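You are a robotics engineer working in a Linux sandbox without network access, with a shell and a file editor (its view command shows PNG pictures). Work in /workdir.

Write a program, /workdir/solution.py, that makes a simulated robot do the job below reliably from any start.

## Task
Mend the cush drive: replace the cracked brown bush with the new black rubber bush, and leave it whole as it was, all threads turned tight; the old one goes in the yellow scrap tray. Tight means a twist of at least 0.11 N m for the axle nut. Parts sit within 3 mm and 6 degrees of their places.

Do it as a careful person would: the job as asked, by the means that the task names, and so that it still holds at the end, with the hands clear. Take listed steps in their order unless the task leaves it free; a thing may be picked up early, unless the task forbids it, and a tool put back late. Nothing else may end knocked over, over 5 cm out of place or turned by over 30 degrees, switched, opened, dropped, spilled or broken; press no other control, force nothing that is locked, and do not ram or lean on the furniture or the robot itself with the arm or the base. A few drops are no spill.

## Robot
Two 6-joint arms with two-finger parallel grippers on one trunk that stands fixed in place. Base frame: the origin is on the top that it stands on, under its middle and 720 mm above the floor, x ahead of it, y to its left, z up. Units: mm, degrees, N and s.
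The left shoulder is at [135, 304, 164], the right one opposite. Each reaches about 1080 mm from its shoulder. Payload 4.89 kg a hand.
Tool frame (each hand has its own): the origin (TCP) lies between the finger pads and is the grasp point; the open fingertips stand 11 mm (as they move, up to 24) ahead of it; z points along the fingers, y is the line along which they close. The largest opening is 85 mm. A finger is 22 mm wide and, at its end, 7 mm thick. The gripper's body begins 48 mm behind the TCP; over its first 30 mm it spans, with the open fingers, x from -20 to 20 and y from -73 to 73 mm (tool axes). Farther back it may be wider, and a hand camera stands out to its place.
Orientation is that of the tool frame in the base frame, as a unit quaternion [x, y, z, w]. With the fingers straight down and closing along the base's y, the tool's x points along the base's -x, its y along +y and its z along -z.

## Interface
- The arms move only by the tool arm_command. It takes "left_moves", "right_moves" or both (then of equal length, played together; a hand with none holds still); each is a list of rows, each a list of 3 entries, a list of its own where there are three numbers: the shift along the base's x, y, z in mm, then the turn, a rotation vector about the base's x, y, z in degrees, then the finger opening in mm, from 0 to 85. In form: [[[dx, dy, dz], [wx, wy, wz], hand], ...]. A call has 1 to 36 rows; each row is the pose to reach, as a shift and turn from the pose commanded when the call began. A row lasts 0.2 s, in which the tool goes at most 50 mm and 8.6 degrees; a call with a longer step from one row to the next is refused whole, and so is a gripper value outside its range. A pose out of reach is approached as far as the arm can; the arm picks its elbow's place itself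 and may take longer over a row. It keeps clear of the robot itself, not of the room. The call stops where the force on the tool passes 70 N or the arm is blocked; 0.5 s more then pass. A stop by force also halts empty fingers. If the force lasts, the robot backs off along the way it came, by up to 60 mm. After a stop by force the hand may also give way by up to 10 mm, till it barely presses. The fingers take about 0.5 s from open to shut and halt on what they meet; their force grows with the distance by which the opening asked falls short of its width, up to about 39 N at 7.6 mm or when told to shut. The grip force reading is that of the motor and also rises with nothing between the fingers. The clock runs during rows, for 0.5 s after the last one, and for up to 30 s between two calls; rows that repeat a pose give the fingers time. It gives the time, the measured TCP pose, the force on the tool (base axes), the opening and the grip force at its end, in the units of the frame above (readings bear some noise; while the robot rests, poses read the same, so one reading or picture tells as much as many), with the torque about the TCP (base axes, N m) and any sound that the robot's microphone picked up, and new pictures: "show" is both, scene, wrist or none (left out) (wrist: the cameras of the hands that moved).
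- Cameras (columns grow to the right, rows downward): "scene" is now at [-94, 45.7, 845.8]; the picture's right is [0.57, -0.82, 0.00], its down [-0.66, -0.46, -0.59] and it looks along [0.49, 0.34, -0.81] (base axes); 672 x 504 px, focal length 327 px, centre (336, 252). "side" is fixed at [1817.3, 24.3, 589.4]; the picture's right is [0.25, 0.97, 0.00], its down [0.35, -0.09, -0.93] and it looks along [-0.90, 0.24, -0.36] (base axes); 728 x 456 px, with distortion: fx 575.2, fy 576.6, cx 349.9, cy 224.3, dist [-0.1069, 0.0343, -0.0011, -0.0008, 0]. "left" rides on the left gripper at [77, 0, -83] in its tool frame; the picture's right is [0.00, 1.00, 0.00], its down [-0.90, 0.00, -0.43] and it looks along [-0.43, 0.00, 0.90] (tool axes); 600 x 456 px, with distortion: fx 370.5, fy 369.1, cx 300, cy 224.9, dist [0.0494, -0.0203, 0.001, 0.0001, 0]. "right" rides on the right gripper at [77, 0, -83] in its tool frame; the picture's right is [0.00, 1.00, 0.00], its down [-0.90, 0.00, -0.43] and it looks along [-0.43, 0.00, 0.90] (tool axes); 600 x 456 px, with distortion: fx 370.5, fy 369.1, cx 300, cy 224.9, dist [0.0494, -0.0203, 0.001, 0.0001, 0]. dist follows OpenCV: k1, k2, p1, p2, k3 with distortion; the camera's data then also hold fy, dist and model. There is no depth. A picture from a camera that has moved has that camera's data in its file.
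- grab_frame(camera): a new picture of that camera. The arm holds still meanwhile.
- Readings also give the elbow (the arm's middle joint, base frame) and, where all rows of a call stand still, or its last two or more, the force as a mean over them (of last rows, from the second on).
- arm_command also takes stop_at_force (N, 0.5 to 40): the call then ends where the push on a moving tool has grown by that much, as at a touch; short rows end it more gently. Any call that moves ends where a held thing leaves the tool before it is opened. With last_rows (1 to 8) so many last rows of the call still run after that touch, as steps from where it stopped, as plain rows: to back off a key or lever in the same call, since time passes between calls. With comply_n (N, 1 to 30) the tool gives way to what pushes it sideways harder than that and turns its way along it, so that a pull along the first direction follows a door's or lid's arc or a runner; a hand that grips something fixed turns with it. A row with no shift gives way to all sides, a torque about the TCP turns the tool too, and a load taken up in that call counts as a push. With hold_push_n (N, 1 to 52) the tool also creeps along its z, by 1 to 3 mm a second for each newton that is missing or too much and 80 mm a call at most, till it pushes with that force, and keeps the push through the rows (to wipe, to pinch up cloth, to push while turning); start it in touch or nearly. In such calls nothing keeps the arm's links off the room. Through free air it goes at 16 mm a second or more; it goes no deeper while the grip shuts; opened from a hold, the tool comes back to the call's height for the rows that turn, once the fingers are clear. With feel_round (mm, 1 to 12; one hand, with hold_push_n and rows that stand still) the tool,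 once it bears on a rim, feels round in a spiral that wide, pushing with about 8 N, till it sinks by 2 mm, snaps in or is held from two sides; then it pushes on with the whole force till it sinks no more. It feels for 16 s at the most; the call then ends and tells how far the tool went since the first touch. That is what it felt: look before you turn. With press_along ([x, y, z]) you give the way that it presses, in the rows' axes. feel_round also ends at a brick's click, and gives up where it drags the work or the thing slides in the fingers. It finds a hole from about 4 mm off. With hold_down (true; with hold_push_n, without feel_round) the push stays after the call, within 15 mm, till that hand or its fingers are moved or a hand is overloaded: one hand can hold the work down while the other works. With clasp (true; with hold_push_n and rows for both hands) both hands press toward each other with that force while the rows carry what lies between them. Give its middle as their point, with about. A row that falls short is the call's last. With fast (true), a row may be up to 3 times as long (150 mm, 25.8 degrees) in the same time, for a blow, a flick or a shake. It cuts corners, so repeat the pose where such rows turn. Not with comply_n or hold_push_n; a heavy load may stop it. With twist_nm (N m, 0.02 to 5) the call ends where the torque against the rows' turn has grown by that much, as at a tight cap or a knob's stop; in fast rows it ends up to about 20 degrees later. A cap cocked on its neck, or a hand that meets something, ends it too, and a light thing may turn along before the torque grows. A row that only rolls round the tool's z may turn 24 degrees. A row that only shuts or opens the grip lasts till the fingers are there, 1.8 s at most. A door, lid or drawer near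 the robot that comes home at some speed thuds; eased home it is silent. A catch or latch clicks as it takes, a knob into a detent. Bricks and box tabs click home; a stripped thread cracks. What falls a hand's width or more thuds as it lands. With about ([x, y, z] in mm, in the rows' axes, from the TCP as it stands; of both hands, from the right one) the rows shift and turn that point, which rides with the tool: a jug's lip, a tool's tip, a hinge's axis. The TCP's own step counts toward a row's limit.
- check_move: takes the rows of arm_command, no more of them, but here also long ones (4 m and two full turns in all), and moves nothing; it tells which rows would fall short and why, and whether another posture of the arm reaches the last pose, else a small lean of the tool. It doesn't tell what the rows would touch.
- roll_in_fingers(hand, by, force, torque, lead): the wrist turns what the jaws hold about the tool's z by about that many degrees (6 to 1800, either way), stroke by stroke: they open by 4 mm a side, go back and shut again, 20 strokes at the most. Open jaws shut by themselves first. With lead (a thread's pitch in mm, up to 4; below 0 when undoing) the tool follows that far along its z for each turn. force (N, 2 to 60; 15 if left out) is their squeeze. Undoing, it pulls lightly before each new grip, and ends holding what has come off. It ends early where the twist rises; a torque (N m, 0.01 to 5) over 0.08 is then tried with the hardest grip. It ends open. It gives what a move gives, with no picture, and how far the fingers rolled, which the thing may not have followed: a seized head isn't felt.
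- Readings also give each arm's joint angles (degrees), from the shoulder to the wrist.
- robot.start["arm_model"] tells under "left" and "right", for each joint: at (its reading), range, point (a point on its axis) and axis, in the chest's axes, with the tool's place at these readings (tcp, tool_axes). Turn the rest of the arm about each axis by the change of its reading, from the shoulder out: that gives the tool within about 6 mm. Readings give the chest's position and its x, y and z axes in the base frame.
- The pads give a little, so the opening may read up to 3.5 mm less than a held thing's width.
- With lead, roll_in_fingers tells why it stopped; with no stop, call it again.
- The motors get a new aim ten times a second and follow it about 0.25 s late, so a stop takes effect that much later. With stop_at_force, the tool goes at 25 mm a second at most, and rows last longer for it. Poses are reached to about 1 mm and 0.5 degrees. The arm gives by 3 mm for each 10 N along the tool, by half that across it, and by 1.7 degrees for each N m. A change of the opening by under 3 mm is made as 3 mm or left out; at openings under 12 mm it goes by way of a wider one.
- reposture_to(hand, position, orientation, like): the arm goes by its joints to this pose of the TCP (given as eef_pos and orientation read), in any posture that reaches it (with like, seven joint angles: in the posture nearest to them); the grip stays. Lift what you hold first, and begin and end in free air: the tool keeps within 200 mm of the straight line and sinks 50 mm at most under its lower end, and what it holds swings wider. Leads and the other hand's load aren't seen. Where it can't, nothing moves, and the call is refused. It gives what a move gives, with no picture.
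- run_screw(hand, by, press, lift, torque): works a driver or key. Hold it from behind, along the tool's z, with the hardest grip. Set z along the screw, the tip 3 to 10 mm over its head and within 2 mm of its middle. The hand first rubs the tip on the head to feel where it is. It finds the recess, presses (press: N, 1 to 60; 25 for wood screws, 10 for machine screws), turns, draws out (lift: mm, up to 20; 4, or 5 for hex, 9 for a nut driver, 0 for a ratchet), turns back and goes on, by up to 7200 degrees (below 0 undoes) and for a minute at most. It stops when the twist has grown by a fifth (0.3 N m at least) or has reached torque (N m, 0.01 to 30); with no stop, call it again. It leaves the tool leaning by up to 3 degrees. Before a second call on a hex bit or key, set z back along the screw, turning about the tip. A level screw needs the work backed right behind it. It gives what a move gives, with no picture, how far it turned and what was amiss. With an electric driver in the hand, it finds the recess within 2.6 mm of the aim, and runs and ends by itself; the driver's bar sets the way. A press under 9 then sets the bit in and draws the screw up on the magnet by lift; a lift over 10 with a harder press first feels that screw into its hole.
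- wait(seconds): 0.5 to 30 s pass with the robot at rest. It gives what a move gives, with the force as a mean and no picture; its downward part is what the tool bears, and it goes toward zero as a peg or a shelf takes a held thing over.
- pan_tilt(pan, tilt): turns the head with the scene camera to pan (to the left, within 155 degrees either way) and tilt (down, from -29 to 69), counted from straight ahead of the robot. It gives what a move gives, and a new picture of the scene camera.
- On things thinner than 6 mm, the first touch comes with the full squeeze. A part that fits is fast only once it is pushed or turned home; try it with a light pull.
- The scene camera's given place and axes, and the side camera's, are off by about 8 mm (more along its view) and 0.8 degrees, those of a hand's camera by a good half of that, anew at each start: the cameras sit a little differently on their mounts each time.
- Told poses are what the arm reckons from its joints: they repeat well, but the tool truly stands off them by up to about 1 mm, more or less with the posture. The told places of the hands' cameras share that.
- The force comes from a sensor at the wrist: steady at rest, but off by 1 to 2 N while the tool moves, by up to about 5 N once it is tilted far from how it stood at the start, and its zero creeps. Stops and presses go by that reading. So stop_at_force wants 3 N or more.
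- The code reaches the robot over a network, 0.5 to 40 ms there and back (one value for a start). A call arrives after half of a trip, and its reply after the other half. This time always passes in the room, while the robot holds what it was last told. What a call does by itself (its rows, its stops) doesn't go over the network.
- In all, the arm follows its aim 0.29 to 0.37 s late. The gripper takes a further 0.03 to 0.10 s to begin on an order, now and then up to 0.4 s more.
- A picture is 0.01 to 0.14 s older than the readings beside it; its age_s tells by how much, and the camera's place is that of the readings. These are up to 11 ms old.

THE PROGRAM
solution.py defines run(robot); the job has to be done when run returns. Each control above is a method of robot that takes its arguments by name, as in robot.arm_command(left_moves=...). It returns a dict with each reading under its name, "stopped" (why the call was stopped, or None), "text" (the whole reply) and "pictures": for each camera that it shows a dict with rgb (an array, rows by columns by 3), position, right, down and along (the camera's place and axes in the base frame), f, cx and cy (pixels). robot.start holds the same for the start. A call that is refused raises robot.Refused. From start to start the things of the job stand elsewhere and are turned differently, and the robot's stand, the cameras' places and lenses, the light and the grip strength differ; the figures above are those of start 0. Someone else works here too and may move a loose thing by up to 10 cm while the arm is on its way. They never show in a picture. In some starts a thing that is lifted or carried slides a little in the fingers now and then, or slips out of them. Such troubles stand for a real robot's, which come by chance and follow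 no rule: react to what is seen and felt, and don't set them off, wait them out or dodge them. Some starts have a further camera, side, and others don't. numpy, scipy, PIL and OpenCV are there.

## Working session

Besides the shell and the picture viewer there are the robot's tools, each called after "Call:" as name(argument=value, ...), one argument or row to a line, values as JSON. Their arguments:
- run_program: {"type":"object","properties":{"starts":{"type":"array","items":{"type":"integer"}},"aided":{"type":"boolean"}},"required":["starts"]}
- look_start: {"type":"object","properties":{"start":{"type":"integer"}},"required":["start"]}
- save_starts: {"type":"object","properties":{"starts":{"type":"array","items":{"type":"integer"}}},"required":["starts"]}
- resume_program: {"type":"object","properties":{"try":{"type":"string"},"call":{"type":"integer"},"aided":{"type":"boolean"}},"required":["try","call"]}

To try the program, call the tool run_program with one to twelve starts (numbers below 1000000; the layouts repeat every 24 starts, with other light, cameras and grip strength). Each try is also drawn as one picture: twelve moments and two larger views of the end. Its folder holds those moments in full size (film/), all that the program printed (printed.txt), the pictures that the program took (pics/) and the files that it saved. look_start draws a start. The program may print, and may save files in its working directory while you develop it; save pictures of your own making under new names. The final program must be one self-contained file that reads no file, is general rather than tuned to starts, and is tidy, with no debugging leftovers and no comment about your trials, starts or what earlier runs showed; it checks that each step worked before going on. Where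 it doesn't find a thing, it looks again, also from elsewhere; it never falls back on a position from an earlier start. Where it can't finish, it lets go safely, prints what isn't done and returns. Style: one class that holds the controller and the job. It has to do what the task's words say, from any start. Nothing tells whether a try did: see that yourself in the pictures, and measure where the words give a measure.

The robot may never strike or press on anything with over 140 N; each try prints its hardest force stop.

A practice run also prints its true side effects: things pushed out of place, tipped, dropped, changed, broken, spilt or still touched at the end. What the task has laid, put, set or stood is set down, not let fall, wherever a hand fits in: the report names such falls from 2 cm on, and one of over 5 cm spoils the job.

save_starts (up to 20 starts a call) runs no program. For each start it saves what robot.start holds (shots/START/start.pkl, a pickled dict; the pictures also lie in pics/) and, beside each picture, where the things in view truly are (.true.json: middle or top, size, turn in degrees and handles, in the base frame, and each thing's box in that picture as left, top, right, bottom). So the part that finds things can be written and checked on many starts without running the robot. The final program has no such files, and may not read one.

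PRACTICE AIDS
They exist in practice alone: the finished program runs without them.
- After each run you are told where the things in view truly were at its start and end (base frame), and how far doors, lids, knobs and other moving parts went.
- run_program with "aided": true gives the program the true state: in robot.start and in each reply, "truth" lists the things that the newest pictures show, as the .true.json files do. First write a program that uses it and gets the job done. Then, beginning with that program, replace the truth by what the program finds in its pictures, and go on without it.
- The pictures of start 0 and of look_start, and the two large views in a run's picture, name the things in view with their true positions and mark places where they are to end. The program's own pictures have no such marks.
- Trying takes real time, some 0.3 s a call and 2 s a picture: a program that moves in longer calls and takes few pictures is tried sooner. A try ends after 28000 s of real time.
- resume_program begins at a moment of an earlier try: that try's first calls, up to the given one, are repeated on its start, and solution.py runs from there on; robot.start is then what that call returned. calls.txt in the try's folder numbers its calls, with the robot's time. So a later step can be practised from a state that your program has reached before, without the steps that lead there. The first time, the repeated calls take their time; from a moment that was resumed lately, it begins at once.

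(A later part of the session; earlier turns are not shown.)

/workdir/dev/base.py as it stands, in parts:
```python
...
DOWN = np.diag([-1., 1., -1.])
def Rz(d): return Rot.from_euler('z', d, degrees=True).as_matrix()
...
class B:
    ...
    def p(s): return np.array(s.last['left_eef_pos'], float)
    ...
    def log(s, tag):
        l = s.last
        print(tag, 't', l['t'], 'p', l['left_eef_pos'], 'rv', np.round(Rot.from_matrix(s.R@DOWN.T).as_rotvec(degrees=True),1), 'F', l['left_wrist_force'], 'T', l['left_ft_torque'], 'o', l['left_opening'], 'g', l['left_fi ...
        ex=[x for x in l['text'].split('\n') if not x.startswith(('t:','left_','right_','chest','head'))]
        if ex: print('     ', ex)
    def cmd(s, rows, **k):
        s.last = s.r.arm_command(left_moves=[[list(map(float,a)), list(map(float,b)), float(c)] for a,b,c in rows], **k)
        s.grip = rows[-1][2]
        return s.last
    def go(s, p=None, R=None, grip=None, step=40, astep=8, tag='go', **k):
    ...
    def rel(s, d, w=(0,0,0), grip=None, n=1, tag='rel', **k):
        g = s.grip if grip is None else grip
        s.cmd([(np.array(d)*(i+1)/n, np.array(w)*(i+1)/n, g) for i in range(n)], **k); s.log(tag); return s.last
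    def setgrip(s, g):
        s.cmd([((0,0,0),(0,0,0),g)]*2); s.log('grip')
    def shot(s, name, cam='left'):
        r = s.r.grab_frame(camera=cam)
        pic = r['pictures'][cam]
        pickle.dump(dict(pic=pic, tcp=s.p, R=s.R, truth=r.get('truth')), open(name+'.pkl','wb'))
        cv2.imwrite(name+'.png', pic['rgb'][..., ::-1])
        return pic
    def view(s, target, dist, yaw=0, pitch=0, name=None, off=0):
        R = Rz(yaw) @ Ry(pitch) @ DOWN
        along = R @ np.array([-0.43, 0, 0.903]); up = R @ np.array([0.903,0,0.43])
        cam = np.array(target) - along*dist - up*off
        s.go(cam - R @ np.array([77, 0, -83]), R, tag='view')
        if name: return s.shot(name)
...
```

```bash
cd /workdir/runs/004_start0; grep -v "joints allow" printed.txt | cut -c1-220; cat calls.txt | tail -20; python3 -c "
import cv2,numpy as np
a=[cv2.imread(n+'.png') for n in ['n0','n1','n2','n3']]
a=[cv2.resize(x,None,fx=1.6,fy=1.6,interpolation=cv2.INTER_CUBIC)[::-1,::-1] for x in a]
cv2.imwrite('../../tmp/a.png',np.vstack([np.hstack(a[:2]),np.hstack(a[2:])]))
"
```

```text
go t 1.9 p [479.9, 349.5, 199.7] rv [ 0.2  0.1 -0.1] F [-0.1, 0.1, -0.1] T [-0.01, 0.01, 0.0] o 85.3 g 0.0 j [-8.7, -8.2, 0.0, 119.5, 111.3, 90.2, -8.8] stop None
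go t 3.5 p [480.4, 350.7, 31.9] rv [ 0.   0.  -0.1] F [-0.2, 0.2, 0.4] T [-0.02, -0.04, 0.01] o 85.3 g 0.1 j [-9.0, 8.7, 0.0, 133.5, 142.2, 90.0, -9.0] stop None
grip t 4.5 p [480.3, 350.6, 32.3] rv [ 0.   0.  -0.1] F [-0.1, -0.1, 0.3] T [0.02, -0.02, 0.01] o 85.3 g 0.1 j [-8.9, 8.6, 0.0, 133.6, 142.3, 90.0, -9.0] stop None
touch 85 t 8.9 p [480.0, 350.4, 10.9] rv [ 0.   0.  -0.1] F [0.3, 0.1, 0.6] T [0.0, 0.02, 0.02] o 85.3 g 0.0 j [-8.9, 11.9, 0.0, 134.6, 146.6, 90.0, -9.0] stop stopped in row 19 (left hand): the force on the tool changed
w t 10.0 p [480.0, 350.3, 10.9] rv [ 0.   0.  -0.1] F [0.1, 0.2, 0.7] T [-0.03, 0.01, 0.02] o 85.3 g 0.0 j [-8.9, 11.9, 0.0, 134.6, 146.6, 90.0, -9.0] stop None
go t 11.4 p [480.2, 350.2, 31.6] rv [0.  0.  0.3] F [0.0, 0.1, -0.5] T [-0.01, -0.02, -0.02] o 60.5 g 0.1 j [-8.9, 8.8, 0.0, 133.6, 142.4, 90.0, -8.5] stop None
grip t 12.4 p [480.2, 350.2, 31.7] rv [0.  0.  0.3] F [-0.1, 0.1, -0.7] T [-0.01, -0.02, -0.01] o 60.5 g 0.1 j [-8.9, 8.8, 0.0, 133.6, 142.4, 90.0, -8.5] stop None
touch 60 t 15.5 p [479.9, 350.3, 18.8] rv [0.  0.  0.3] F [0.4, -0.1, 0.4] T [0.02, 0.05, 0.01] o 60.5 g 0.1 j [-8.9, 10.7, 0.0, 134.3, 145.0, 90.0, -8.5] stop stopped in row 13 (left hand): the force on the tool changed
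w t 16.5 p [479.9, 350.2, 18.8] rv [0.  0.  0.3] F [-0.1, -0.1, 0.5] T [0.02, -0.03, 0.01] o 60.5 g 0.0 j [-8.9, 10.7, 0.0, 134.3, 145.0, 90.0, -8.5] stop None
go t 17.9 p [479.9, 350.1, 32.1] rv [ 0.   0.  -0.1] F [-0.1, 0.1, -0.6] T [-0.02, -0.02, -0.01] o 45.1 g 0.0 j [-8.9, 8.7, 0.0, 133.6, 142.4, 90.0, -9.0] stop None
grip t 19.0 p [479.9, 350.1, 32.1] rv [ 0.   0.  -0.1] F [0.4, 0.1, -0.3] T [-0.02, 0.05, 0.0] o 45.1 g 0.0 j [-8.9, 8.7, 0.0, 133.6, 142.4, 90.0, -9.0] stop None
touch 45 t 21.6 p [480.0, 350.2, 21.6] rv [ 0.   0.  -0.1] F [0.2, -0.1, 0.8] T [0.02, 0.01, 0.02] o 45.1 g 0.0 j [-8.9, 10.3, 0.0, 134.1, 144.4, 90.0, -9.0] stop stopped in row 11 (left hand): the force on the tool chan
w t 22.7 p [480.0, 350.2, 21.6] rv [ 0.   0.  -0.1] F [-0.1, -0.1, 0.4] T [0.02, -0.01, 0.03] o 45.1 g 0.0 j [-8.9, 10.2, 0.0, 134.1, 144.4, 90.0, -9.0] stop None
go t 24.1 p [480.1, 350.1, 31.7] rv [ 0.   0.  -0.1] F [0.3, 0.2, -0.5] T [-0.04, 0.03, 0.0] o 40.3 g 0.1 j [-8.9, 8.7, 0.0, 133.6, 142.4, 90.0, -9.0] stop None
grip t 25.1 p [480.1, 350.1, 31.7] rv [ 0.   0.  -0.1] F [-0.2, 0.1, -0.3] T [-0.03, -0.03, 0.0] o 40.3 g 0.3 j [-8.9, 8.7, 0.0, 133.6, 142.4, 90.0, -9.0] stop None
touch 40 t 27.7 p [479.9, 350.0, 22.4] rv [ 0.   0.  -0.1] F [-0.1, -0.2, 1.1] T [0.02, -0.03, -0.01] o 40.3 g 0.1 j [-8.9, 10.2, 0.0, 134.1, 144.2, 90.0, -9.0] stop stopped in row 10 (left hand): the force on the tool c
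w t 28.7 p [479.9, 350.0, 22.4] rv [ 0.   0.  -0.1] F [0.2, 0.2, 0.3] T [-0.03, 0.02, 0.0] o 40.3 g 0.0 j [-8.9, 10.1, 0.0, 134.1, 144.3, 90.0, -9.0] stop None
go t 30.1 p [480.0, 350.2, 31.6] rv [ 0.   0.  -0.1] F [0.0, 0.0, -0.3] T [0.0, -0.01, -0.01] o 31.9 g 0.1 j [-8.9, 8.8, 0.0, 133.6, 142.4, 90.0, -9.0] stop None
grip t 31.2 p [480.0, 350.2, 31.6] rv [ 0.   0.  -0.1] F [0.0, 0.0, -0.4] T [0.01, -0.01, -0.01] o 31.9 g 0.2 j [-8.9, 8.8, 0.0, 133.6, 142.4, 90.0, -9.0] stop None
touch 32 t 33.5 p [480.1, 349.9, 23.4] rv [ 0.   0.  -0.1] F [0.3, 0.1, 0.6] T [-0.03, 0.05, 0.0] o 31.9 g 0.0 j [-8.9, 10.0, 0.0, 134.0, 144.0, 90.0, -8.9] stop stopped in row 9 (left hand): the force on the tool change
w t 34.5 p [480.1, 350.0, 23.4] rv [ 0.   0.  -0.1] F [0.0, 0.0, 0.5] T [-0.01, 0.0, 0.01] o 31.9 g 0.1 j [-8.9, 10.0, 0.0, 134.0, 144.1, 90.0, -8.9] stop None
go t 35.9 p [480.1, 350.1, 31.5] rv [ 0.   0.  -0.1] F [0.1, -0.2, -0.5] T [0.03, 0.02, -0.01] o 26.0 g 0.1 j [-8.9, 8.8, 0.0, 133.6, 142.4, 90.0, -8.9] stop None
grip t 37.0 p [480.1, 350.1, 31.5] rv [ 0.   0.  -0.1] F [0.1, -0.1, -0.4] T [0.01, 0.02, -0.01] o 26.0 g 0.0 j [-8.9, 8.8, 0.0, 133.6, 142.4, 90.0, -8.9] stop None
touch 26 t 39.2 p [480.3, 350.0, 23.9] rv [ 0.   0.  -0.1] F [-0.1, -0.1, 0.9] T [0.01, 0.0, 0.03] o 26.0 g 0.0 j [-8.9, 10.0, 0.0, 134.0, 143.9, 90.0, -8.9] stop stopped in row 9 (left hand): the force on the tool chang
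w t 40.3 p [480.3, 350.0, 23.9] rv [ 0.   0.  -0.1] F [-0.3, -0.2, 0.5] T [0.01, -0.03, 0.02] o 26.0 g 0.1 j [-8.9, 10.0, 0.0, 134.0, 143.9, 90.0, -8.9] stop None
go t 41.7 p [479.3, 349.5, 32.0] rv [0.  0.  0.6] F [0.0, -0.1, -0.4] T [0.02, -0.01, -0.01] o 18.9 g 0.0 j [-8.8, 8.6, 0.0, 133.7, 142.3, 90.0, -8.2] stop None
grip t 42.7 p [479.3, 349.5, 32.0] rv [0.  0.  0.6] F [-0.1, 0.0, -0.4] T [0.0, -0.02, 0.0] o 18.9 g 0.1 j [-8.8, 8.6, 0.0, 133.7, 142.4, 90.0, -8.2] stop None
touch 20 t 44.9 p [480.2, 349.7, 24.0] rv [0.  0.  0.6] F [0.0, -0.4, 0.5] T [0.06, 0.01, 0.01] o 18.9 g 0.1 j [-8.8, 9.9, 0.0, 134.0, 143.9, 90.0, -8.3] stop stopped in row 8 (left hand): the force on the tool changed b
w t 46.0 p [480.2, 349.7, 24.0] rv [0.  0.  0.6] F [-0.1, -0.2, 0.5] T [0.04, 0.01, 0.03] o 18.9 g 0.0 j [-8.8, 9.9, 0.0, 134.0, 143.9, 90.0, -8.2] stop None
go t 46.8 p [479.6, 349.9, 31.8] rv [-0.3 -0.2 -0.1] F [-0.1, -0.4, -0.2] T [0.07, -0.02, -0.02] o 0.0 g 31.3 j [-9.1, 8.6, 0.0, 133.8, 142.6, 89.6, -9.2] stop None
grip t 47.8 p [479.6, 349.9, 31.7] rv [-0.3 -0.2  0. ] F [0.0, -0.3, -0.3] T [0.04, 0.0, 0.0] o 0.0 g 31.4 j [-9.1, 8.6, 0.0, 133.8, 142.6, 89.6, -9.1] stop None
touch 0 t 50.1 p [479.7, 350.0, 24.1] rv [-0.3 -0.2  0. ] F [0.1, 0.0, 1.2] T [-0.01, 0.03, 0.01] o 0.0 g 31.8 j [-9.1, 9.8, 0.0, 134.2, 144.1, 89.6, -9.1] stop stopped in row 9 (left hand): the force on the tool changed
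w t 51.1 p [479.8, 350.0, 24.1] rv [-0.3 -0.2  0. ] F [-0.3, -0.4, 1.0] T [0.04, -0.02, 0.01] o 0.0 g 31.1 j [-9.1, 9.8, 0.0, 134.2, 144.1, 89.6, -9.1] stop None
go t 52.8 p [479.4, 349.7, 199.6] rv [ 0.1 -0.2  0. ] F [-0.1, -0.2, -0.1] T [0.0, 0.0, -0.02] o 34.0 g 0.0 j [-8.8, -8.4, 0.0, 119.8, 111.6, 90.1, -8.8] stop None
go t 54.6 p [700.7, 375.0, 199.7] rv [0.1 0.3 0. ] F [0.0, -0.2, 0.6] T [0.01, -0.01, 0.0] o 34.0 g 0.1 j [-8.0, 21.5, 0.0, 86.0, 107.1, 90.2, -8.0] stop None
go t 55.7 p [699.8, 375.4, 150.3] rv [0.1 0.1 0. ] F [0.4, -0.2, 0.5] T [0.02, 0.06, 0.01] o 34.0 g 0.0 j [-8.0, 23.6, 0.0, 90.6, 114.1, 90.1, -8.0] stop None
go t 57.4 p [700.1, 375.0, 124.2] rv [-0.3 -0.1  0. ] F [-0.3, -0.5, 0.7] T [0.06, -0.03, 0.01] o 34.0 g 0.2 j [-8.1, 25.1, 0.0, 92.7, 117.9, 89.7, -8.2] stop None
grip t 58.7 p [700.2, 374.8, 124.5] rv [-0.3 -0.1  0. ] F [-0.3, -0.9, 1.5] T [0.0, -0.02, 0.0] o 19.5 g 33.2 j [-8.1, 25.1, 0.0, 92.7, 117.9, 89.7, -8.2] stop None
   TRUTH {'name': 'axle nut', 'centre': [700.0, 375.0, 102.0], 'size': [24.0, 24.0, 12.0], 'yaw': 0.0, 'tilt': 0, 'foot_top_z': [96.0, 108.0]}
roll t 94.8 p [700.1, 374.8, 125.8] rv [-0.6  0.  -0.5] F [0.0, 0.0, 0.3] T [-0.01, -0.01, -0.01] o 29.6 g 0.0 j [-8.2, 25.0, 0.0, 92.5, 117.5, 89.4, -8.7] stop None
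      ['fingers rolled: -360.0', 'strokes: 4']
   TRUTH {'name': 'axle nut', 'centre': [700.0, 375.0, 104.0], 'size': [24.0, 24.0, 12.0], 'yaw': 0.0, 'tilt': 0, 'foot_top_z': [98.0, 110.0]}
roll t 130.5 p [700.1, 374.9, 126.3] rv [-0.9  0.  -0.3] F [0.1, -0.2, 0.2] T [0.04, 0.02, 0.0] o 29.6 g 0.0 j [-8.4, 25.0, 0.0, 92.4, 117.2, 89.1, -8.8] stop None
      ['fingers rolled: -360.0', 'strokes: 4']
   TRUTH {'name': 'axle nut', 'centre': [700.0, 375.0, 105.0], 'size': [24.0, 24.0, 12.0], 'yaw': 0.0, 'tilt': 0, 'foot_top_z': [99.0, 111.0]}
roll t 166.5 p [700.3, 375.3, 127.6] rv [-1.5 -0.1 -0.2] F [-0.4, 0.0, -0.2] T [0.01, -0.07, 0.01] o 29.6 g 0.1 j [-8.6, 24.8, 0.0, 92.5, 117.2, 88.5, -8.9] stop None
      ['fingers rolled: -360.0', 'strokes: 4']
   TRUTH {'name': 'axle nut', 'centre': [700.0, 375.0, 106.0], 'size': [24.0, 24.0, 12.0], 'yaw': 0.0, 'tilt': 0, 'foot_top_z': [100.0, 112.0]}
30 46.8 s arm_command
31 47.8 s arm_command
32 50.1 s arm_command
33 51.1 s wait
34 52.8 s arm_command
35 54.6 s arm_command
36 54.6 s grab_frame
37 55.7 s arm_command
38 55.7 s grab_frame
39 57.4 s arm_command
40 57.5 s grab_frame
41 58.7 s arm_command
42 58.7 s grab_frame
43 58.8 s grab_frame
44 94.8 s roll_in_fingers
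45 94.8 s grab_frame
46 130.5 s roll_in_fingers
47 130.6 s grab_frame
48 166.5 s roll_in_fingers
49 166.6 s grab_frame
```

View /workdir/tmp/a.png

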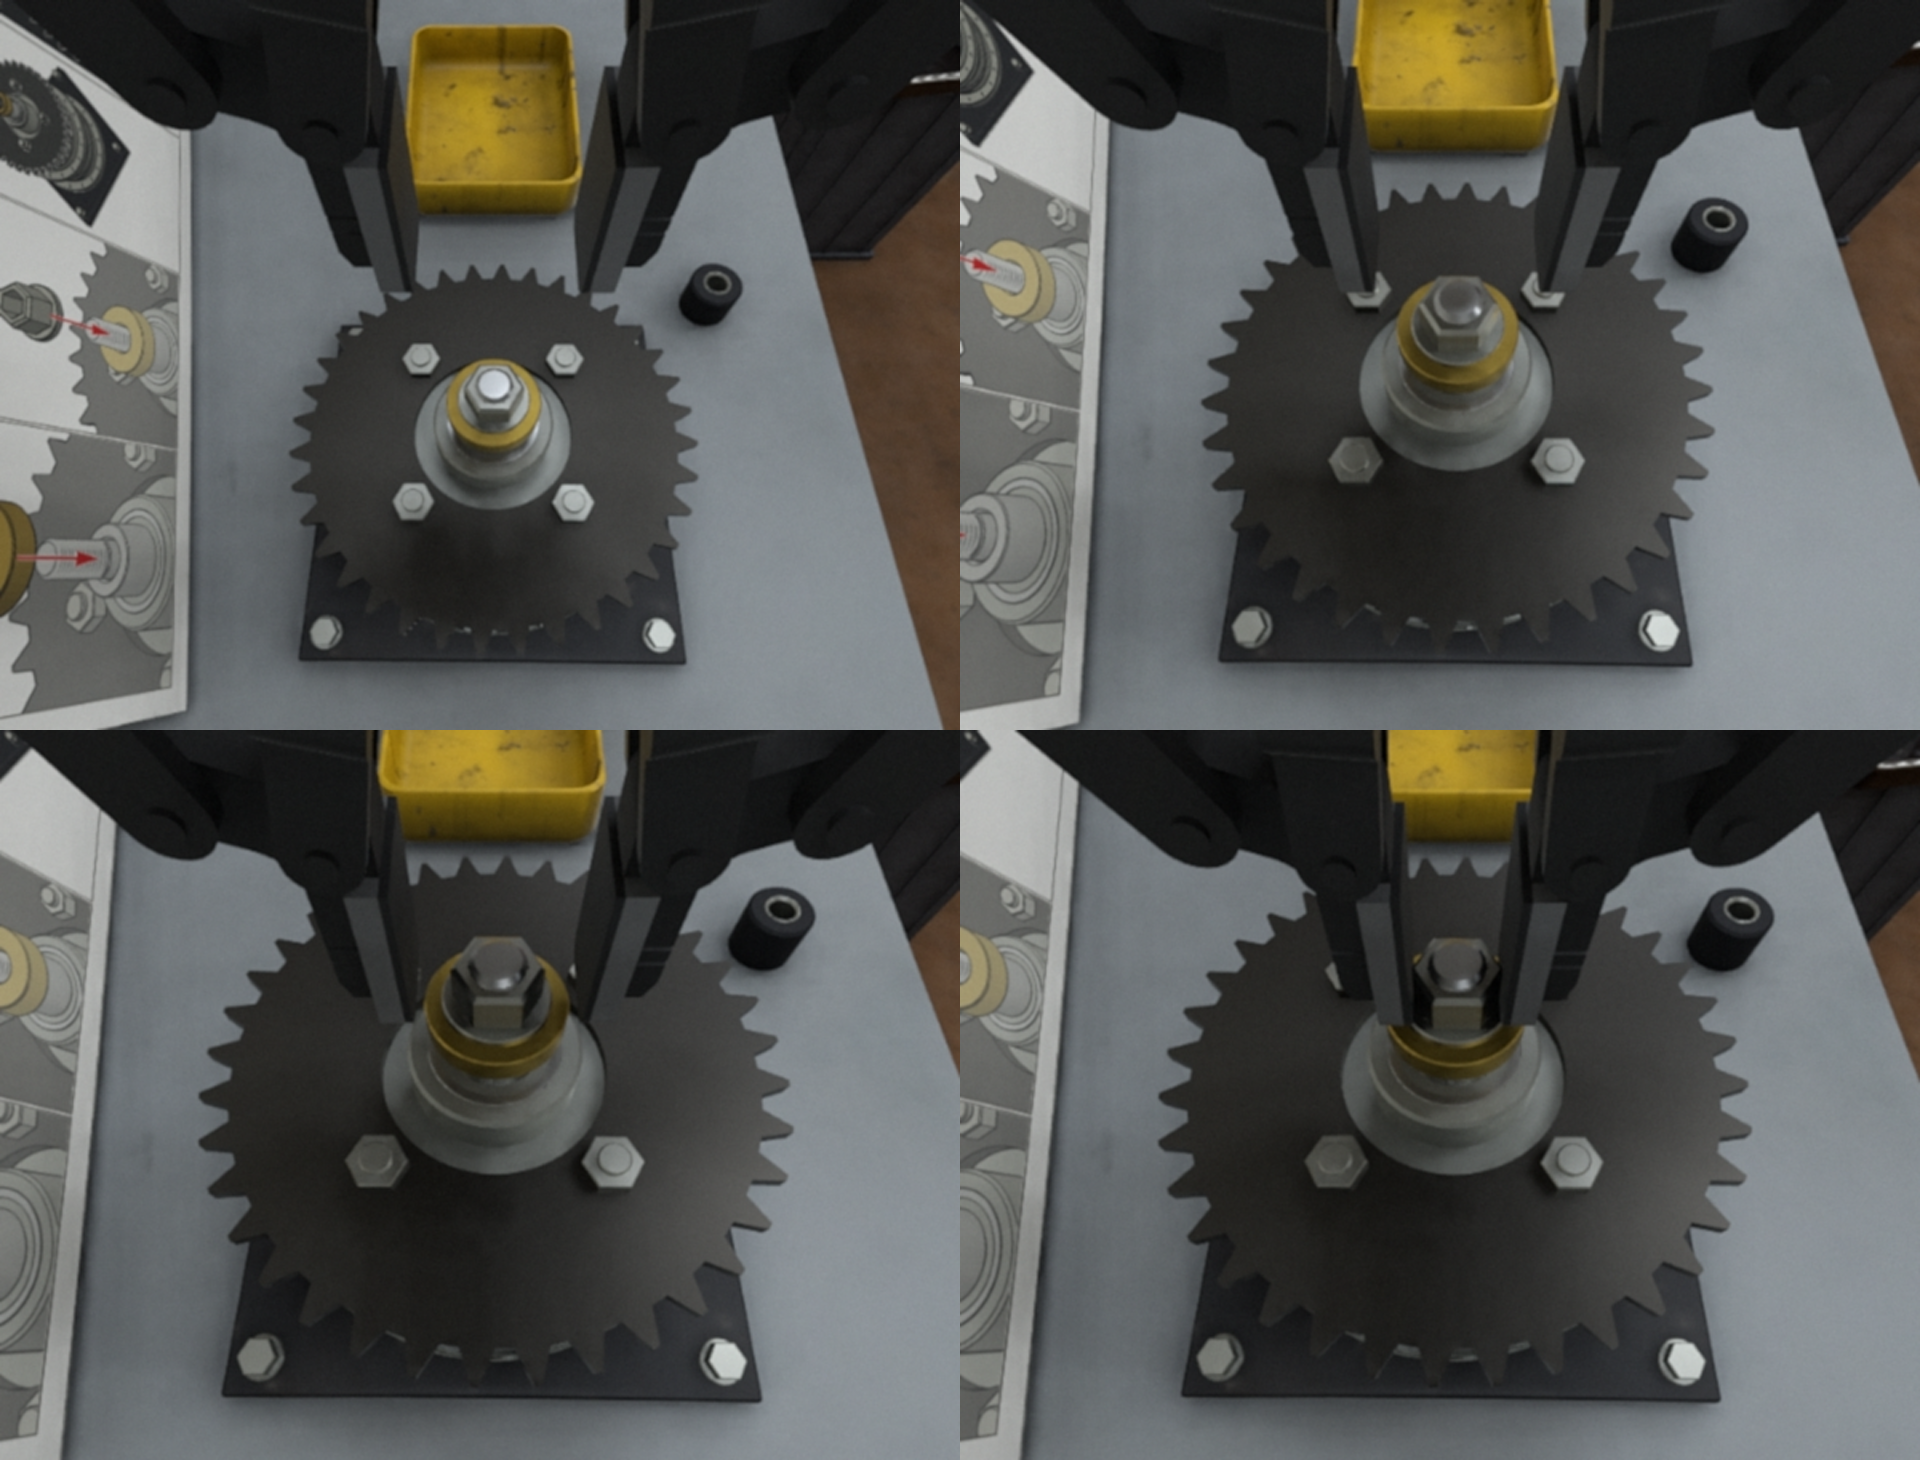

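```bash
cd /workdir; sed -i "s/('t:','left_','right_','chest','head')/('t:','left','right','chest','head')/" dev/base.py; cat >> dev/base.py <<'EOF'
def tr(b, name=''):
    r = b.r.grab_frame(camera='left')
    for t in r['truth']:
        if name in t['name']: print('   TRUTH', t['name'], t.get('centre'), t.get('yaw'), t.get('tilt'))
    return {t['name']:t for t in r['truth']}
EOF
cat > dev/e3.py <<'EOF'
def run(robot):
    b = B(robot)
    b.go([700,375,200], DOWN, grip=32)
    b.go([700,375,150], Rz(-90)@DOWN)
    b.go([700,375,124], Rz(-90)@DOWN)
    b.go([700,375,124], Rz(-90)@DOWN)
    z=124
    for k in range(20):
        b.setgrip(8)
        b.cmd([((0,0,0.75*(i+1)/9),(0,0,20*(i+1)),8) for i in range(9)]); b.log('turned')
        b.rel([0,0,2],n=2,tag='pull')
        tr(b,'nut')
        if b.last['left_wrist_force'][2]>-1.5 and k>2:
            b.rel([0,0,3],n=2,tag='pull2')
            if b.last['left_wrist_force'][2]>-1.5: break
            b.rel([0,0,-3],n=2,tag='back')
        b.rel([0,0,-2],n=2,tag='back')
        b.setgrip(30)
        b.cmd([((0,0,0),(0,0,-20*(i+1)),30) for i in range(9)]); b.log('ret')
    b.rel([0,0,25],n=5)
    b.shot('n0')
    tr(b,'nut')
EOF
cat dev/base.py dev/e3.py > solution.py
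```

```text
(no output)
```

Call:
run_program(
  starts=[0],
  aided=true,
)

```text
start 0: the program ran to its end; ended at 126 s after 89 calls; force stops 0; side effects: cd nut is still touched; picture: runs/005_start0/film.png
truly, at the start (base frame, mm): sprocket carrier middle [700.0, 375.0, 59.0], turned 0.0 degrees; wheel spacer middle [700.0, 375.0, 83.0], turned 0.0 degrees; thick axle washer middle [700.0, 375.0, 93.0], turned 0.0 degrees; black rubber bush middle [795.0, 260.0, 12.0], turned 150.0 degrees; axle nut middle [700.0, 375.0, 102.0], turned 0.0 degrees; cracked brown bush middle [728.0, 347.0, 44.0], turned 0.0 degrees; scrap top [920.0, 375.0, 4.0], turned 0.0 degrees
truly, at the end (base frame, mm): sprocket carrier middle [700.0, 375.0, 59.0], turned 0.0 degrees; wheel spacer middle [700.0, 375.0, 83.0], turned 0.0 degrees; thick axle washer middle [700.0, 375.0, 93.0], turned 0.0 degrees; black rubber bush middle [795.0, 260.0, 12.0], turned 150.0 degrees; axle nut middle [700.0, 375.0, 140.0], turned 0.0 degrees; cracked brown bush middle [728.0, 347.0, 44.0], turned 0.0 degrees; scrap top [920.0, 375.0, 4.0], turned 0.0 degrees; yellow scrap tray middle [920.0, 375.0, 15.0], turned 0.0 degrees; leaflet middle [789.0, 634.0, 133.0], turned 12.0 degrees
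0 0
back t 105.1 p [699.8, 374.4, 131.4] rv [ 0.1 -0.4 89.9] F [-0.6, -0.3, 0.0] T [0.02, 0.01, 0.02] o 16.8 g 30.0 j [-7.9, 24.6, 0.0, 92.3, 117.2, 90.3, 82.0] stop None
grip t 106.3 p [699.8, 374.4, 131.3] rv [ 0.1 -0.4 89.9] F [0.1, -0.2, 0.1] T [0.04, 0.01, 0.0] o 30.4 g 0.1 j [-7.9, 24.6, 0.0, 92.3, 117.2, 90.2, 82.0] stop None
ret t 108.7 p [699.8, 374.4, 131.1] rv [ -0.3  -0.3 -90.2] F [0.3, -0.1, 0.2] T [0.04, 0.04, 0.01] o 30.4 g 0.0 j [-8.1, 24.7, 0.0, 92.2, 116.8, 89.7, -98.3] stop None
grip t 110.0 p [699.9, 374.3, 131.3] rv [ -0.3  -0.3 -90.1] F [0.2, -0.2, 0.2] T [0.04, 0.03, 0.01] o 16.8 g 29.9 j [-8.1, 24.7, 0.0, 92.2, 116.8, 89.7, -98.2] stop None
turned t 112.4 p [699.8, 375.3, 131.8] rv [ 0.3 -0.3 90.2] F [-0.6, 0.2, 0.5] T [0.03, 0.0, -0.02] o 16.8 g 29.6 j [-7.9, 24.7, 0.0, 92.1, 116.7, 90.3, 82.3] stop None
pull t 113.4 p [699.8, 375.3, 131.8] rv [ 0.1 -0.1 90.2] F [0.6, 0.1, -5.6] T [0.03, -0.01, 0.03] o 16.8 g 30.0 j [-7.9, 24.7, 0.0, 92.1, 116.7, 90.2, 82.2] stop None
   TRUTH axle nut [700.0, 375.0, 109.0] -180.0 0
back t 114.5 p [699.8, 375.3, 131.8] rv [ 0.1 -0.1 90.2] F [-0.4, -0.3, 0.0] T [0.04, 0.05, 0.02] o 16.8 g 30.1 j [-7.9, 24.7, 0.0, 92.1, 116.7, 90.2, 82.2] stop None
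grip t 115.7 p [699.8, 375.3, 131.8] rv [ 0.1 -0.1 90.2] F [0.0, -0.4, 0.2] T [0.08, 0.01, 0.01] o 30.4 g 0.0 j [-7.9, 24.7, 0.0, 92.1, 116.8, 90.2, 82.2] stop None
ret t 118.3 p [699.9, 375.1, 131.7] rv [ -0.3  -0.1 -89.9] F [0.1, -0.2, -0.4] T [0.03, 0.02, -0.01] o 30.4 g 0.0 j [-8.1, 24.7, 0.0, 92.0, 116.5, 89.7, -98.1] stop None
grip t 119.6 p [699.8, 375.1, 131.7] rv [ -0.4  -0.1 -90. ] F [-0.2, -0.5, 0.1] T [0.08, 0.04, -0.01] o 16.8 g 29.6 j [-8.1, 24.7, 0.0, 92.0, 116.5, 89.7, -98.1] stop None
turned t 122.0 p [699.8, 374.7, 133.5] rv [ 0.3 -0.4 89.8] F [0.3, -0.2, -0.2] T [0.03, 0.04, -0.01] o 16.8 g 29.5 j [-7.9, 24.5, 0.0, 92.1, 116.8, 90.3, 82.0] stop None
pull t 123.0 p [699.8, 374.4, 134.3] rv [ 0.1 -0.3 89.7] F [0.0, -0.1, -0.4] T [0.03, -0.01, -0.01] o 16.8 g 29.8 j [-7.9, 24.5, 0.0, 92.0, 116.6, 90.3, 81.8] stop None
   TRUTH axle nut [700.0, 375.0, 112.0] 0.0 0
pull2 t 124.1 p [699.8, 374.4, 137.8] rv [ 0.1 -0.3 89.7] F [-0.2, -0.1, -0.7] T [0.01, -0.02, -0.03] o 16.8 g 29.6 j [-7.9, 24.3, 0.0, 91.7, 116.1, 90.3, 81.8] stop None
rel t 125.7 p [699.7, 374.6, 162.5] rv [ 0.1 -0.3 89.7] F [0.3, -0.4, -0.6] T [0.05, 0.04, -0.02] o 16.8 g 28.8 j [-7.9, 22.9, 0.0, 89.8, 112.8, 90.3, 81.8] stop None
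   TRUTH axle nut [700.0, 375.0, 140.0] 0.0 0
```

```bash
cd /workdir; d=$(ls -d runs/* | tail -1); echo $d; cut -c1-200 $d/printed.txt | sed 's/ j \[.*\] stop/ stop/'
```

```text
runs/005_start0
go t 3.5 p [699.6, 375.6, 200.9] rv [ 0.  -0.1 -0.1] F [-0.3, 0.2, -0.4] T [-0.03, -0.05, -0.01] o 31.9 g 0.0 stop None
go t 6.5 p [700.0, 375.3, 149.4] rv [  0.1  -0.  -90. ] F [0.1, 0.1, 0.4] T [-0.02, 0.01, 0.01] o 31.9 g 0.0 stop None
go t 8.2 p [700.2, 374.4, 124.5] rv [  0.1   0.  -89.8] F [-0.3, 0.0, 0.2] T [-0.01, -0.05, 0.01] o 31.9 g 0.1 stop None
go t 9.0 p [700.3, 374.2, 123.1] rv [  0.1   0.  -89.8] F [0.3, -0.1, 0.2] T [0.02, 0.05, 0.02] o 31.9 g 0.1 stop None
grip t 10.3 p [700.0, 374.2, 123.4] rv [ -0.5   0.1 -89.8] F [-2.0, -0.9, 0.8] T [0.06, 0.03, 0.03] o 16.8 g 29.8 stop None
turned t 12.7 p [699.9, 374.9, 124.0] rv [ 0.  -0.1 90.2] F [-0.5, 0.1, 0.1] T [0.03, 0.02, -0.01] o 16.8 g 29.7 stop None
pull t 13.7 p [700.0, 374.9, 124.0] rv [ 0.1 -0.1 90.2] F [-1.0, 2.4, -3.9] T [0.04, -0.03, 0.01] o 16.8 g 30.9 stop None
   TRUTH axle nut [700.0, 375.0, 103.0] 180.0 0
back t 14.8 p [700.0, 374.9, 124.0] rv [ 0.1 -0.1 90.2] F [-2.2, 2.2, 0.4] T [0.06, 0.05, 0.01] o 16.8 g 30.4 stop None
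grip t 16.0 p [700.2, 374.6, 124.0] rv [ 0.1 -0.1 90.2] F [0.1, -0.1, 0.1] T [0.03, 0.01, -0.01] o 30.4 g 0.0 stop None
ret t 18.4 p [700.2, 374.5, 123.8] rv [ -0.4   0.1 -90. ] F [0.0, 0.0, 0.0] T [-0.01, 0.0, 0.01] o 30.4 g 0.1 stop None
grip t 19.7 p [700.1, 374.5, 123.8] rv [ -0.4   0.1 -90. ] F [-0.2, -0.1, 0.1] T [0.02, 0.06, 0.0] o 16.8 g 29.1 stop None
turned t 22.1 p [699.9, 374.4, 124.4] rv [ 0.1 -0.4 90. ] F [0.4, 0.0, -0.3] T [-0.01, 0.05, -0.01] o 16.8 g 29.1 stop None
pull t 23.1 p [699.9, 374.4, 124.4] rv [ 0.1 -0.4 90. ] F [1.1, -0.1, -5.5] T [0.01, 0.0, 0.02] o 16.8 g 29.5 stop None
   TRUTH axle nut [700.0, 375.0, 104.0] 0.0 0
back t 24.2 p [699.9, 374.4, 124.4] rv [ 0.1 -0.4 90. ] F [-0.2, 0.1, -0.3] T [-0.01, 0.04, 0.03] o 16.8 g 30.2 stop None
grip t 25.4 p [700.2, 374.6, 125.2] rv [ 0.1 -0.4 90. ] F [-0.2, 0.1, 0.2] T [-0.02, -0.04, -0.01] o 30.4 g 0.1 stop None
ret t 27.9 p [700.2, 374.5, 124.8] rv [ -0.3  -0.3 -90.2] F [0.2, -0.2, 0.1] T [0.03, 0.03, 0.0] o 30.4 g 0.2 stop None
grip t 29.1 p [699.9, 374.5, 124.8] rv [ -0.3  -0.3 -90.2] F [-1.3, -0.3, 0.3] T [0.06, 0.06, -0.01] o 16.8 g 30.0 stop None
turned t 31.5 p [699.8, 374.8, 125.5] rv [ 0.  -0.1 90.2] F [0.4, 0.3, -0.3] T [0.09, 0.13, 0.02] o 16.8 g 30.3 stop None
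pull t 32.5 p [699.8, 374.8, 125.5] rv [ 0.  -0.1 90. ] F [0.8, 0.0, -5.1] T [0.04, 0.02, 0.02] o 16.8 g 29.6 stop None
   TRUTH axle nut [700.0, 375.0, 104.0] -180.0 0
back t 33.6 p [699.8, 374.8, 125.5] rv [ 0.  -0.1 90. ] F [-0.2, -0.3, -0.2] T [0.05, 0.0, 0.01] o 16.8 g 29.6 stop None
grip t 34.9 p [700.2, 374.9, 125.7] rv [ 0.  -0.1 90. ] F [0.1, -0.4, -0.4] T [0.06, 0.01, 0.02] o 30.4 g 0.1 stop None
ret t 37.3 p [700.2, 374.8, 125.3] rv [ -0.4   0.1 -90. ] F [0.0, -0.4, -0.1] T [0.06, 0.01, -0.02] o 30.4 g 0.0 stop None
grip t 38.7 p [700.1, 374.8, 126.2] rv [ -0.5   0.1 -89.8] F [-1.0, 0.1, -0.5] T [0.0, -0.01, -0.02] o 16.8 g 29.9 stop None
turned t 41.1 p [699.7, 374.6, 126.8] rv [ 0.  -0.4 89.8] F [-0.3, -0.6, 0.1] T [0.03, -0.05, -0.02] o 16.8 g 30.2 stop None
pull t 42.2 p [699.7, 374.6, 126.8] rv [ 0.  -0.4 89.7] F [0.7, -0.2, -5.2] T [0.04, -0.04, 0.02] o 16.8 g 30.0 stop None
   TRUTH axle nut [700.0, 375.0, 105.0] 0.0 0
back t 43.2 p [699.7, 374.6, 126.8] rv [ 0.  -0.4 89.7] F [-0.5, -0.1, -0.3] T [0.01, -0.02, 0.01] o 16.8 g 29.8 stop None
grip t 44.5 p [699.7, 374.5, 126.7] rv [-0.1 -0.4 90.2] F [0.4, -0.3, 0.0] T [0.04, 0.05, -0.01] o 30.4 g 0.0 stop None
ret t 46.9 p [699.7, 374.5, 126.5] rv [ -0.1   0.1 -90.3] F [-0.6, -0.1, 0.3] T [0.02, -0.07, 0.0] o 30.4 g 0.1 stop None
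grip t 48.1 p [699.8, 374.4, 126.6] rv [ -0.1   0.1 -89.8] F [0.6, -0.2, 0.5] T [0.02, 0.02, -0.03] o 16.8 g 29.2 stop None
turned t 50.5 p [699.7, 374.9, 127.3] rv [ 0.  -0.1 90.1] F [-0.6, -0.1, 0.3] T [0.04, -0.05, -0.03] o 16.8 g 29.4 stop None
pull t 51.6 p [699.7, 374.9, 127.3] rv [ 0.  -0.1 90. ] F [0.6, -0.2, -5.2] T [0.07, -0.02, 0.01] o 16.8 g 29.6 stop None
   TRUTH axle nut [700.0, 375.0, 105.0] 180.0 0
back t 52.6 p [699.7, 374.9, 127.3] rv [ 0.  -0.1 90. ] F [-0.8, -0.2, 0.2] T [0.02, 0.01, 0.01] o 16.8 g 29.8 stop None
grip t 53.9 p [699.7, 374.9, 127.2] rv [ 0.  -0.1 90. ] F [-0.2, -0.2, 0.3] T [0.03, -0.02, -0.02] o 30.4 g 0.0 stop None
ret t 56.3 p [699.8, 374.9, 127.0] rv [ -0.5   0.1 -90. ] F [0.4, -0.3, -0.1] T [0.05, 0.06, -0.01] o 30.4 g 0.1 stop None
grip t 57.5 p [699.9, 374.9, 127.1] rv [ -0.3   0.1 -89.8] F [0.7, -0.1, 0.3] T [0.05, 0.05, -0.01] o 16.8 g 29.1 stop None
turned t 60.0 p [699.9, 374.4, 127.8] rv [-0.1 -0.4 90.2] F [0.7, -0.4, 0.1] T [0.02, 0.07, -0.02] o 16.8 g 29.7 stop None
pull t 61.0 p [699.9, 374.4, 127.8] rv [ 0.  -0.4 90.2] F [0.8, -0.4, -2.6] T [0.05, 0.02, 0.01] o 16.8 g 30.3 stop None
   TRUTH axle nut [700.0, 375.0, 106.0] 0.0 0
back t 62.9 p [699.9, 374.4, 127.8] rv [ 0.  -0.4 90.2] F [0.4, -0.2, 0.2] T [0.02, 0.06, 0.01] o 16.8 g 29.5 stop None
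grip t 65.0 p [700.2, 374.4, 128.0] rv [ 0.  -0.4 90.2] F [-0.1, -0.3, 0.2] T [0.06, -0.01, -0.01] o 30.4 g 0.1 stop None
ret t 67.5 p [700.1, 374.3, 127.8] rv [ -0.3  -0.1 -90.2] F [-0.2, 0.1, 0.2] T [-0.01, -0.03, 0.0] o 30.4 g 0.0 stop None
grip t 68.7 p [700.0, 374.4, 128.0] rv [ -0.4  -0.  -90.2] F [-0.7, 0.0, 0.4] T [0.04, 0.04, 0.01] o 16.8 g 29.5 stop None
turned t 71.2 p [699.8, 374.8, 128.6] rv [ 0.1 -0.3 89.8] F [-0.2, -0.4, 0.1] T [0.09, 0.01, -0.02] o 16.8 g 30.1 stop None
pull t 72.2 p [699.8, 374.8, 128.6] rv [ 0.1 -0.3 89.8] F [0.7, -0.6, -5.6] T [0.1, -0.03, 0.01] o 16.8 g 29.9 stop None
   TRUTH axle nut [700.0, 375.0, 107.0] 180.0 0
back t 73.3 p [699.8, 374.8, 128.6] rv [ 0.1 -0.3 89.8] F [-0.4, -0.6, -0.2] T [0.09, 0.04, 0.0] o 16.8 g 30.0 stop None
grip t 74.5 p [699.9, 374.8, 128.6] rv [ 0.1 -0.3 89.8] F [0.0, -0.5, 0.1] T [0.08, 0.01, 0.0] o 30.4 g 0.1 stop None
ret t 77.0 p [700.1, 374.7, 128.7] rv [ -0.4  -0.1 -90.2] F [0.1, -0.2, -0.2] T [0.03, 0.0, 0.01] o 30.4 g 0.0 stop None
grip t 78.2 p [700.0, 374.7, 128.7] rv [ -0.4  -0.1 -90.2] F [-0.4, -0.2, 0.4] T [0.04, 0.05, -0.01] o 16.8 g 29.7 stop None
turned t 80.7 p [699.7, 374.5, 129.1] rv [ 0.1 -0.3 89.9] F [-0.3, -0.4, 0.1] T [0.01, -0.01, -0.02] o 16.8 g 30.0 stop None
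pull t 81.7 p [699.7, 374.5, 129.1] rv [ 0.1 -0.4 89.8] F [0.6, -0.1, -5.1] T [0.02, -0.02, 0.01] o 16.8 g 29.7 stop None
   TRUTH axle nut [700.0, 375.0, 107.0] 0.0 0
back t 83.6 p [699.7, 374.5, 129.1] rv [ 0.1 -0.4 89.8] F [-0.2, -0.4, 0.1] T [0.05, -0.02, 0.01] o 16.8 g 30.0 stop None
grip t 85.7 p [700.0, 374.6, 129.1] rv [ 0.1 -0.4 89.8] F [0.3, -0.3, -0.1] T [0.05, 0.04, -0.01] o 30.4 g 0.1 stop None
ret t 88.2 p [700.1, 374.3, 129.4] rv [ -0.3   0.1 -90.2] F [0.1, -0.5, -0.2] T [0.08, 0.02, 0.01] o 30.4 g 0.1 stop None
grip t 89.4 p [699.9, 374.4, 129.3] rv [ -0.3   0.1 -90.2] F [-1.6, -0.2, 0.1] T [0.02, 0.01, 0.0] o 16.8 g 29.4 stop None
turned t 91.9 p [699.9, 374.9, 130.2] rv [ 0.  -0.3 90.2] F [-0.1, -0.3, -0.2] T [0.07, 0.04, -0.03] o 16.8 g 29.9 stop None
pull t 92.9 p [699.9, 374.9, 130.2] rv [ 0.  -0.3 90.2] F [1.0, -0.2, -5.5] T [0.05, 0.03, 0.0] o 16.8 g 30.1 stop None
   TRUTH axle nut [700.0, 375.0, 108.0] -180.0 0
back t 94.8 p [699.9, 374.9, 130.2] rv [ 0.  -0.3 90.2] F [0.2, -0.1, 0.1] T [0.03, 0.04, 0.01] o 16.8 g 29.8 stop None
grip t 96.9 p [700.0, 375.0, 131.1] rv [ 0.  -0.3 90.2] F [0.1, -0.3, -0.2] T [0.06, 0.03, -0.03] o 30.4 g 0.0 stop None
ret t 99.3 p [700.1, 374.9, 130.2] rv [ -0.4   0.1 -90. ] F [0.1, -0.4, 0.6] T [0.06, 0.04, 0.01] o 30.4 g 0.1 stop None
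grip t 100.5 p [700.1, 374.9, 130.3] rv [ -0.4   0.1 -90. ] F [-0.4, -0.3, 0.8] T [0.05, 0.02, 0.0] o 16.8 g 29.9 stop None
turned t 103.0 p [699.8, 374.4, 131.4] rv [ 0.1 -0.4 90. ] F [0.6, -0.6, 0.2] T [0.03, 0.06, -0.02] o 16.8 g 29.8 stop None
pull t 104.0 p [699.8, 374.4, 131.4] rv [ 0.1 -0.4 89.9] F [1.2, -0.1, -5.3] T [0.01, 0.02, 0.02] o 16.8 g 29.6 stop None
   TRUTH axle nut [700.0, 375.0, 109.0] 0.0 0
back t 105.1 p [699.8, 374.4, 131.4] rv [ 0.1 -0.4 89.9] F [-0.6, -0.3, 0.0] T [0.02, 0.01, 0.02] o 16.8 g 30.0 stop None
grip t 106.3 p [699.8, 374.4, 131.3] rv [ 0.1 -0.4 89.9] F [0.1, -0.2, 0.1] T [0.04, 0.01, 0.0] o 30.4 g 0.1 stop None
ret t 108.7 p [699.8, 374.4, 131.1] rv [ -0.3  -0.3 -90.2] F [0.3, -0.1, 0.2] T [0.04, 0.04, 0.01] o 30.4 g 0.0 stop None
grip t 110.0 p [699.9, 374.3, 131.3] rv [ -0.3  -0.3 -90.1] F [0.2, -0.2, 0.2] T [0.04, 0.03, 0.01] o 16.8 g 29.9 stop None
turned t 112.4 p [699.8, 375.3, 131.8] rv [ 0.3 -0.3 90.2] F [-0.6, 0.2, 0.5] T [0.03, 0.0, -0.02] o 16.8 g 29.6 stop None
pull t 113.4 p [699.8, 375.3, 131.8] rv [ 0.1 -0.1 90.2] F [0.6, 0.1, -5.6] T [0.03, -0.01, 0.03] o 16.8 g 30.0 stop None
   TRUTH axle nut [700.0, 375.0, 109.0] -180.0 0
back t 114.5 p [699.8, 375.3, 131.8] rv [ 0.1 -0.1 90.2] F [-0.4, -0.3, 0.0] T [0.04, 0.05, 0.02] o 16.8 g 30.1 stop None
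grip t 115.7 p [699.8, 375.3, 131.8] rv [ 0.1 -0.1 90.2] F [0.0, -0.4, 0.2] T [0.08, 0.01, 0.01] o 30.4 g 0.0 stop None
ret t 118.3 p [699.9, 375.1, 131.7] rv [ -0.3  -0.1 -89.9] F [0.1, -0.2, -0.4] T [0.03, 0.02, -0.01] o 30.4 g 0.0 stop None
grip t 119.6 p [699.8, 375.1, 131.7] rv [ -0.4  -0.1 -90. ] F [-0.2, -0.5, 0.1] T [0.08, 0.04, -0.01] o 16.8 g 29.6 stop None
turned t 122.0 p [699.8, 374.7, 133.5] rv [ 0.3 -0.4 89.8] F [0.3, -0.2, -0.2] T [0.03, 0.04, -0.01] o 16.8 g 29.5 stop None
pull t 123.0 p [699.8, 374.4, 134.3] rv [ 0.1 -0.3 89.7] F [0.0, -0.1, -0.4] T [0.03, -0.01, -0.01] o 16.8 g 29.8 stop None
   TRUTH axle nut [700.0, 375.0, 112.0] 0.0 0
pull2 t 124.1 p [699.8, 374.4, 137.8] rv [ 0.1 -0.3 89.7] F [-0.2, -0.1, -0.7] T [0.01, -0.02, -0.03] o 16.8 g 29.6 stop None
rel t 125.7 p [699.7, 374.6, 162.5] rv [ 0.1 -0.3 89.7] F [0.3, -0.4, -0.6] T [0.05, 0.04, -0.02] o 16.8 g 28.8 stop None
   TRUTH axle nut [700.0, 375.0, 140.0] 0.0 0
```

```bash
cd /workdir; sed -i "s/'j', l\['left_joint angles'\], //" dev/base.py; cat > dev/e4.py <<'EOF'
def put(b, xy, z, R, open_to, name):
    b.go([xy[0],xy[1],b.p[2]], R)
    b.go([xy[0],xy[1],z+8], R)
    b.rel([0,0,-14], n=10, stop_at_force=4, tag='set')
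    b.setgrip(open_to)
    tr(b,name)
    b.rel([0,0,60], n=3)
    b.shot(name+'_parked')
def run(robot):
    b = B(robot); b.grip=8
    b.go([700,375,170], DOWN)
    b.shot('nut_held')
    put(b, [540,300], 28.5, DOWN, 34, 'nut')
    b.go([540,300,170], DOWN, grip=46)
    b.go([700,375,170], DOWN)
    b.shot('washer_on')
    b.go([700,375,114], DOWN, stop_at_force=6)
    b.setgrip(22)
    b.shot('washer_grip')
    b.rel([0,0,40], n=8, tag='lift')
    b.shot('washer_held'); tr(b,'washer')
    put(b, [540,370], 25, DOWN, 46, 'washer')
    b.go([540,370,170], DOWN, grip=38)
    b.go([700,375,170], DOWN)
    b.shot('spacer_on')
    b.go([700,375,103], DOWN, stop_at_force=6)
    b.setgrip(13)
    b.shot('spacer_grip')
    b.rel([0,0,50], n=10, tag='lift')
    b.shot('spacer_held'); tr(b,'spacer')
    put(b, [540,440], 26, DOWN, 38, 'spacer')
    b.go([540,440,170], DOWN, grip=56)
    b.go([700,375,170], DOWN)
    b.shot('carrier_on')
    b.go([700,375,100], DOWN, stop_at_force=6)
    b.rel([0,0,-20], n=14, stop_at_force=4, tag='touch')
    b.rel([0,0,4.5], n=2)
    b.setgrip(25)
    b.shot('carrier_grip')
    for i in range(5):
        b.rel([0,0,4], n=2, tag='lift')
    b.rel([0,0,65], n=13, tag='lift')
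    b.shot('carrier_held'); tr(b,'')
    b.last=robot.wait(seconds=1); b.log('w')
    b.shot('carrier_side','side')
    put(b, [410,370], 49, DOWN, 56, 'carrier')
    b.go([410,370,170], DOWN, grip=85)
    H = np.array([700,375,0.])
    b.view(H+[0,0,50], 230, 0, 25.5, 'top', off=30)
    b.view(H+[0,0,50], 190, 0, 0, 'obl', off=20)
    b.view(H+[0,0,60], 230, 0, -35, 'low', off=40)
    tr(b,'')
EOF
cat dev/base.py dev/e4.py > solution.py; cat > dev/mont.py <<'EOF'
import sys,cv2,numpy as np,glob,os
d=sys.argv[1]
if not os.path.isdir(d): d=sorted(glob.glob('runs/*'))[-1]
names=sys.argv[3:]; out=sys.argv[2]
a=[cv2.imread(f'{d}/{n}.png') for n in names]
cols=2 if len(a)<=4 else 3 if len(a)<=9 else 4
W=1800//cols; Hh=int(W*456/600)
ims=[]
for n,x in zip(names,a):
    x=cv2.resize(x,(W,Hh),interpolation=cv2.INTER_CUBIC) if x is not None else np.zeros((Hh,W,3),np.uint8)
    if 'side' not in n and 'scene' not in n: x=x[::-1,::-1].copy()
    cv2.putText(x,n,(5,20),0,0.7,(0,255,0),2); ims.append(x)
while len(ims)%cols: ims.append(np.zeros_like(ims[0]))
cv2.imwrite(f'tmp/{out}.png',np.vstack([np.hstack(ims[i:i+cols]) for i in range(0,len(ims),cols)]))
EOF
```

```text
(no output)
```

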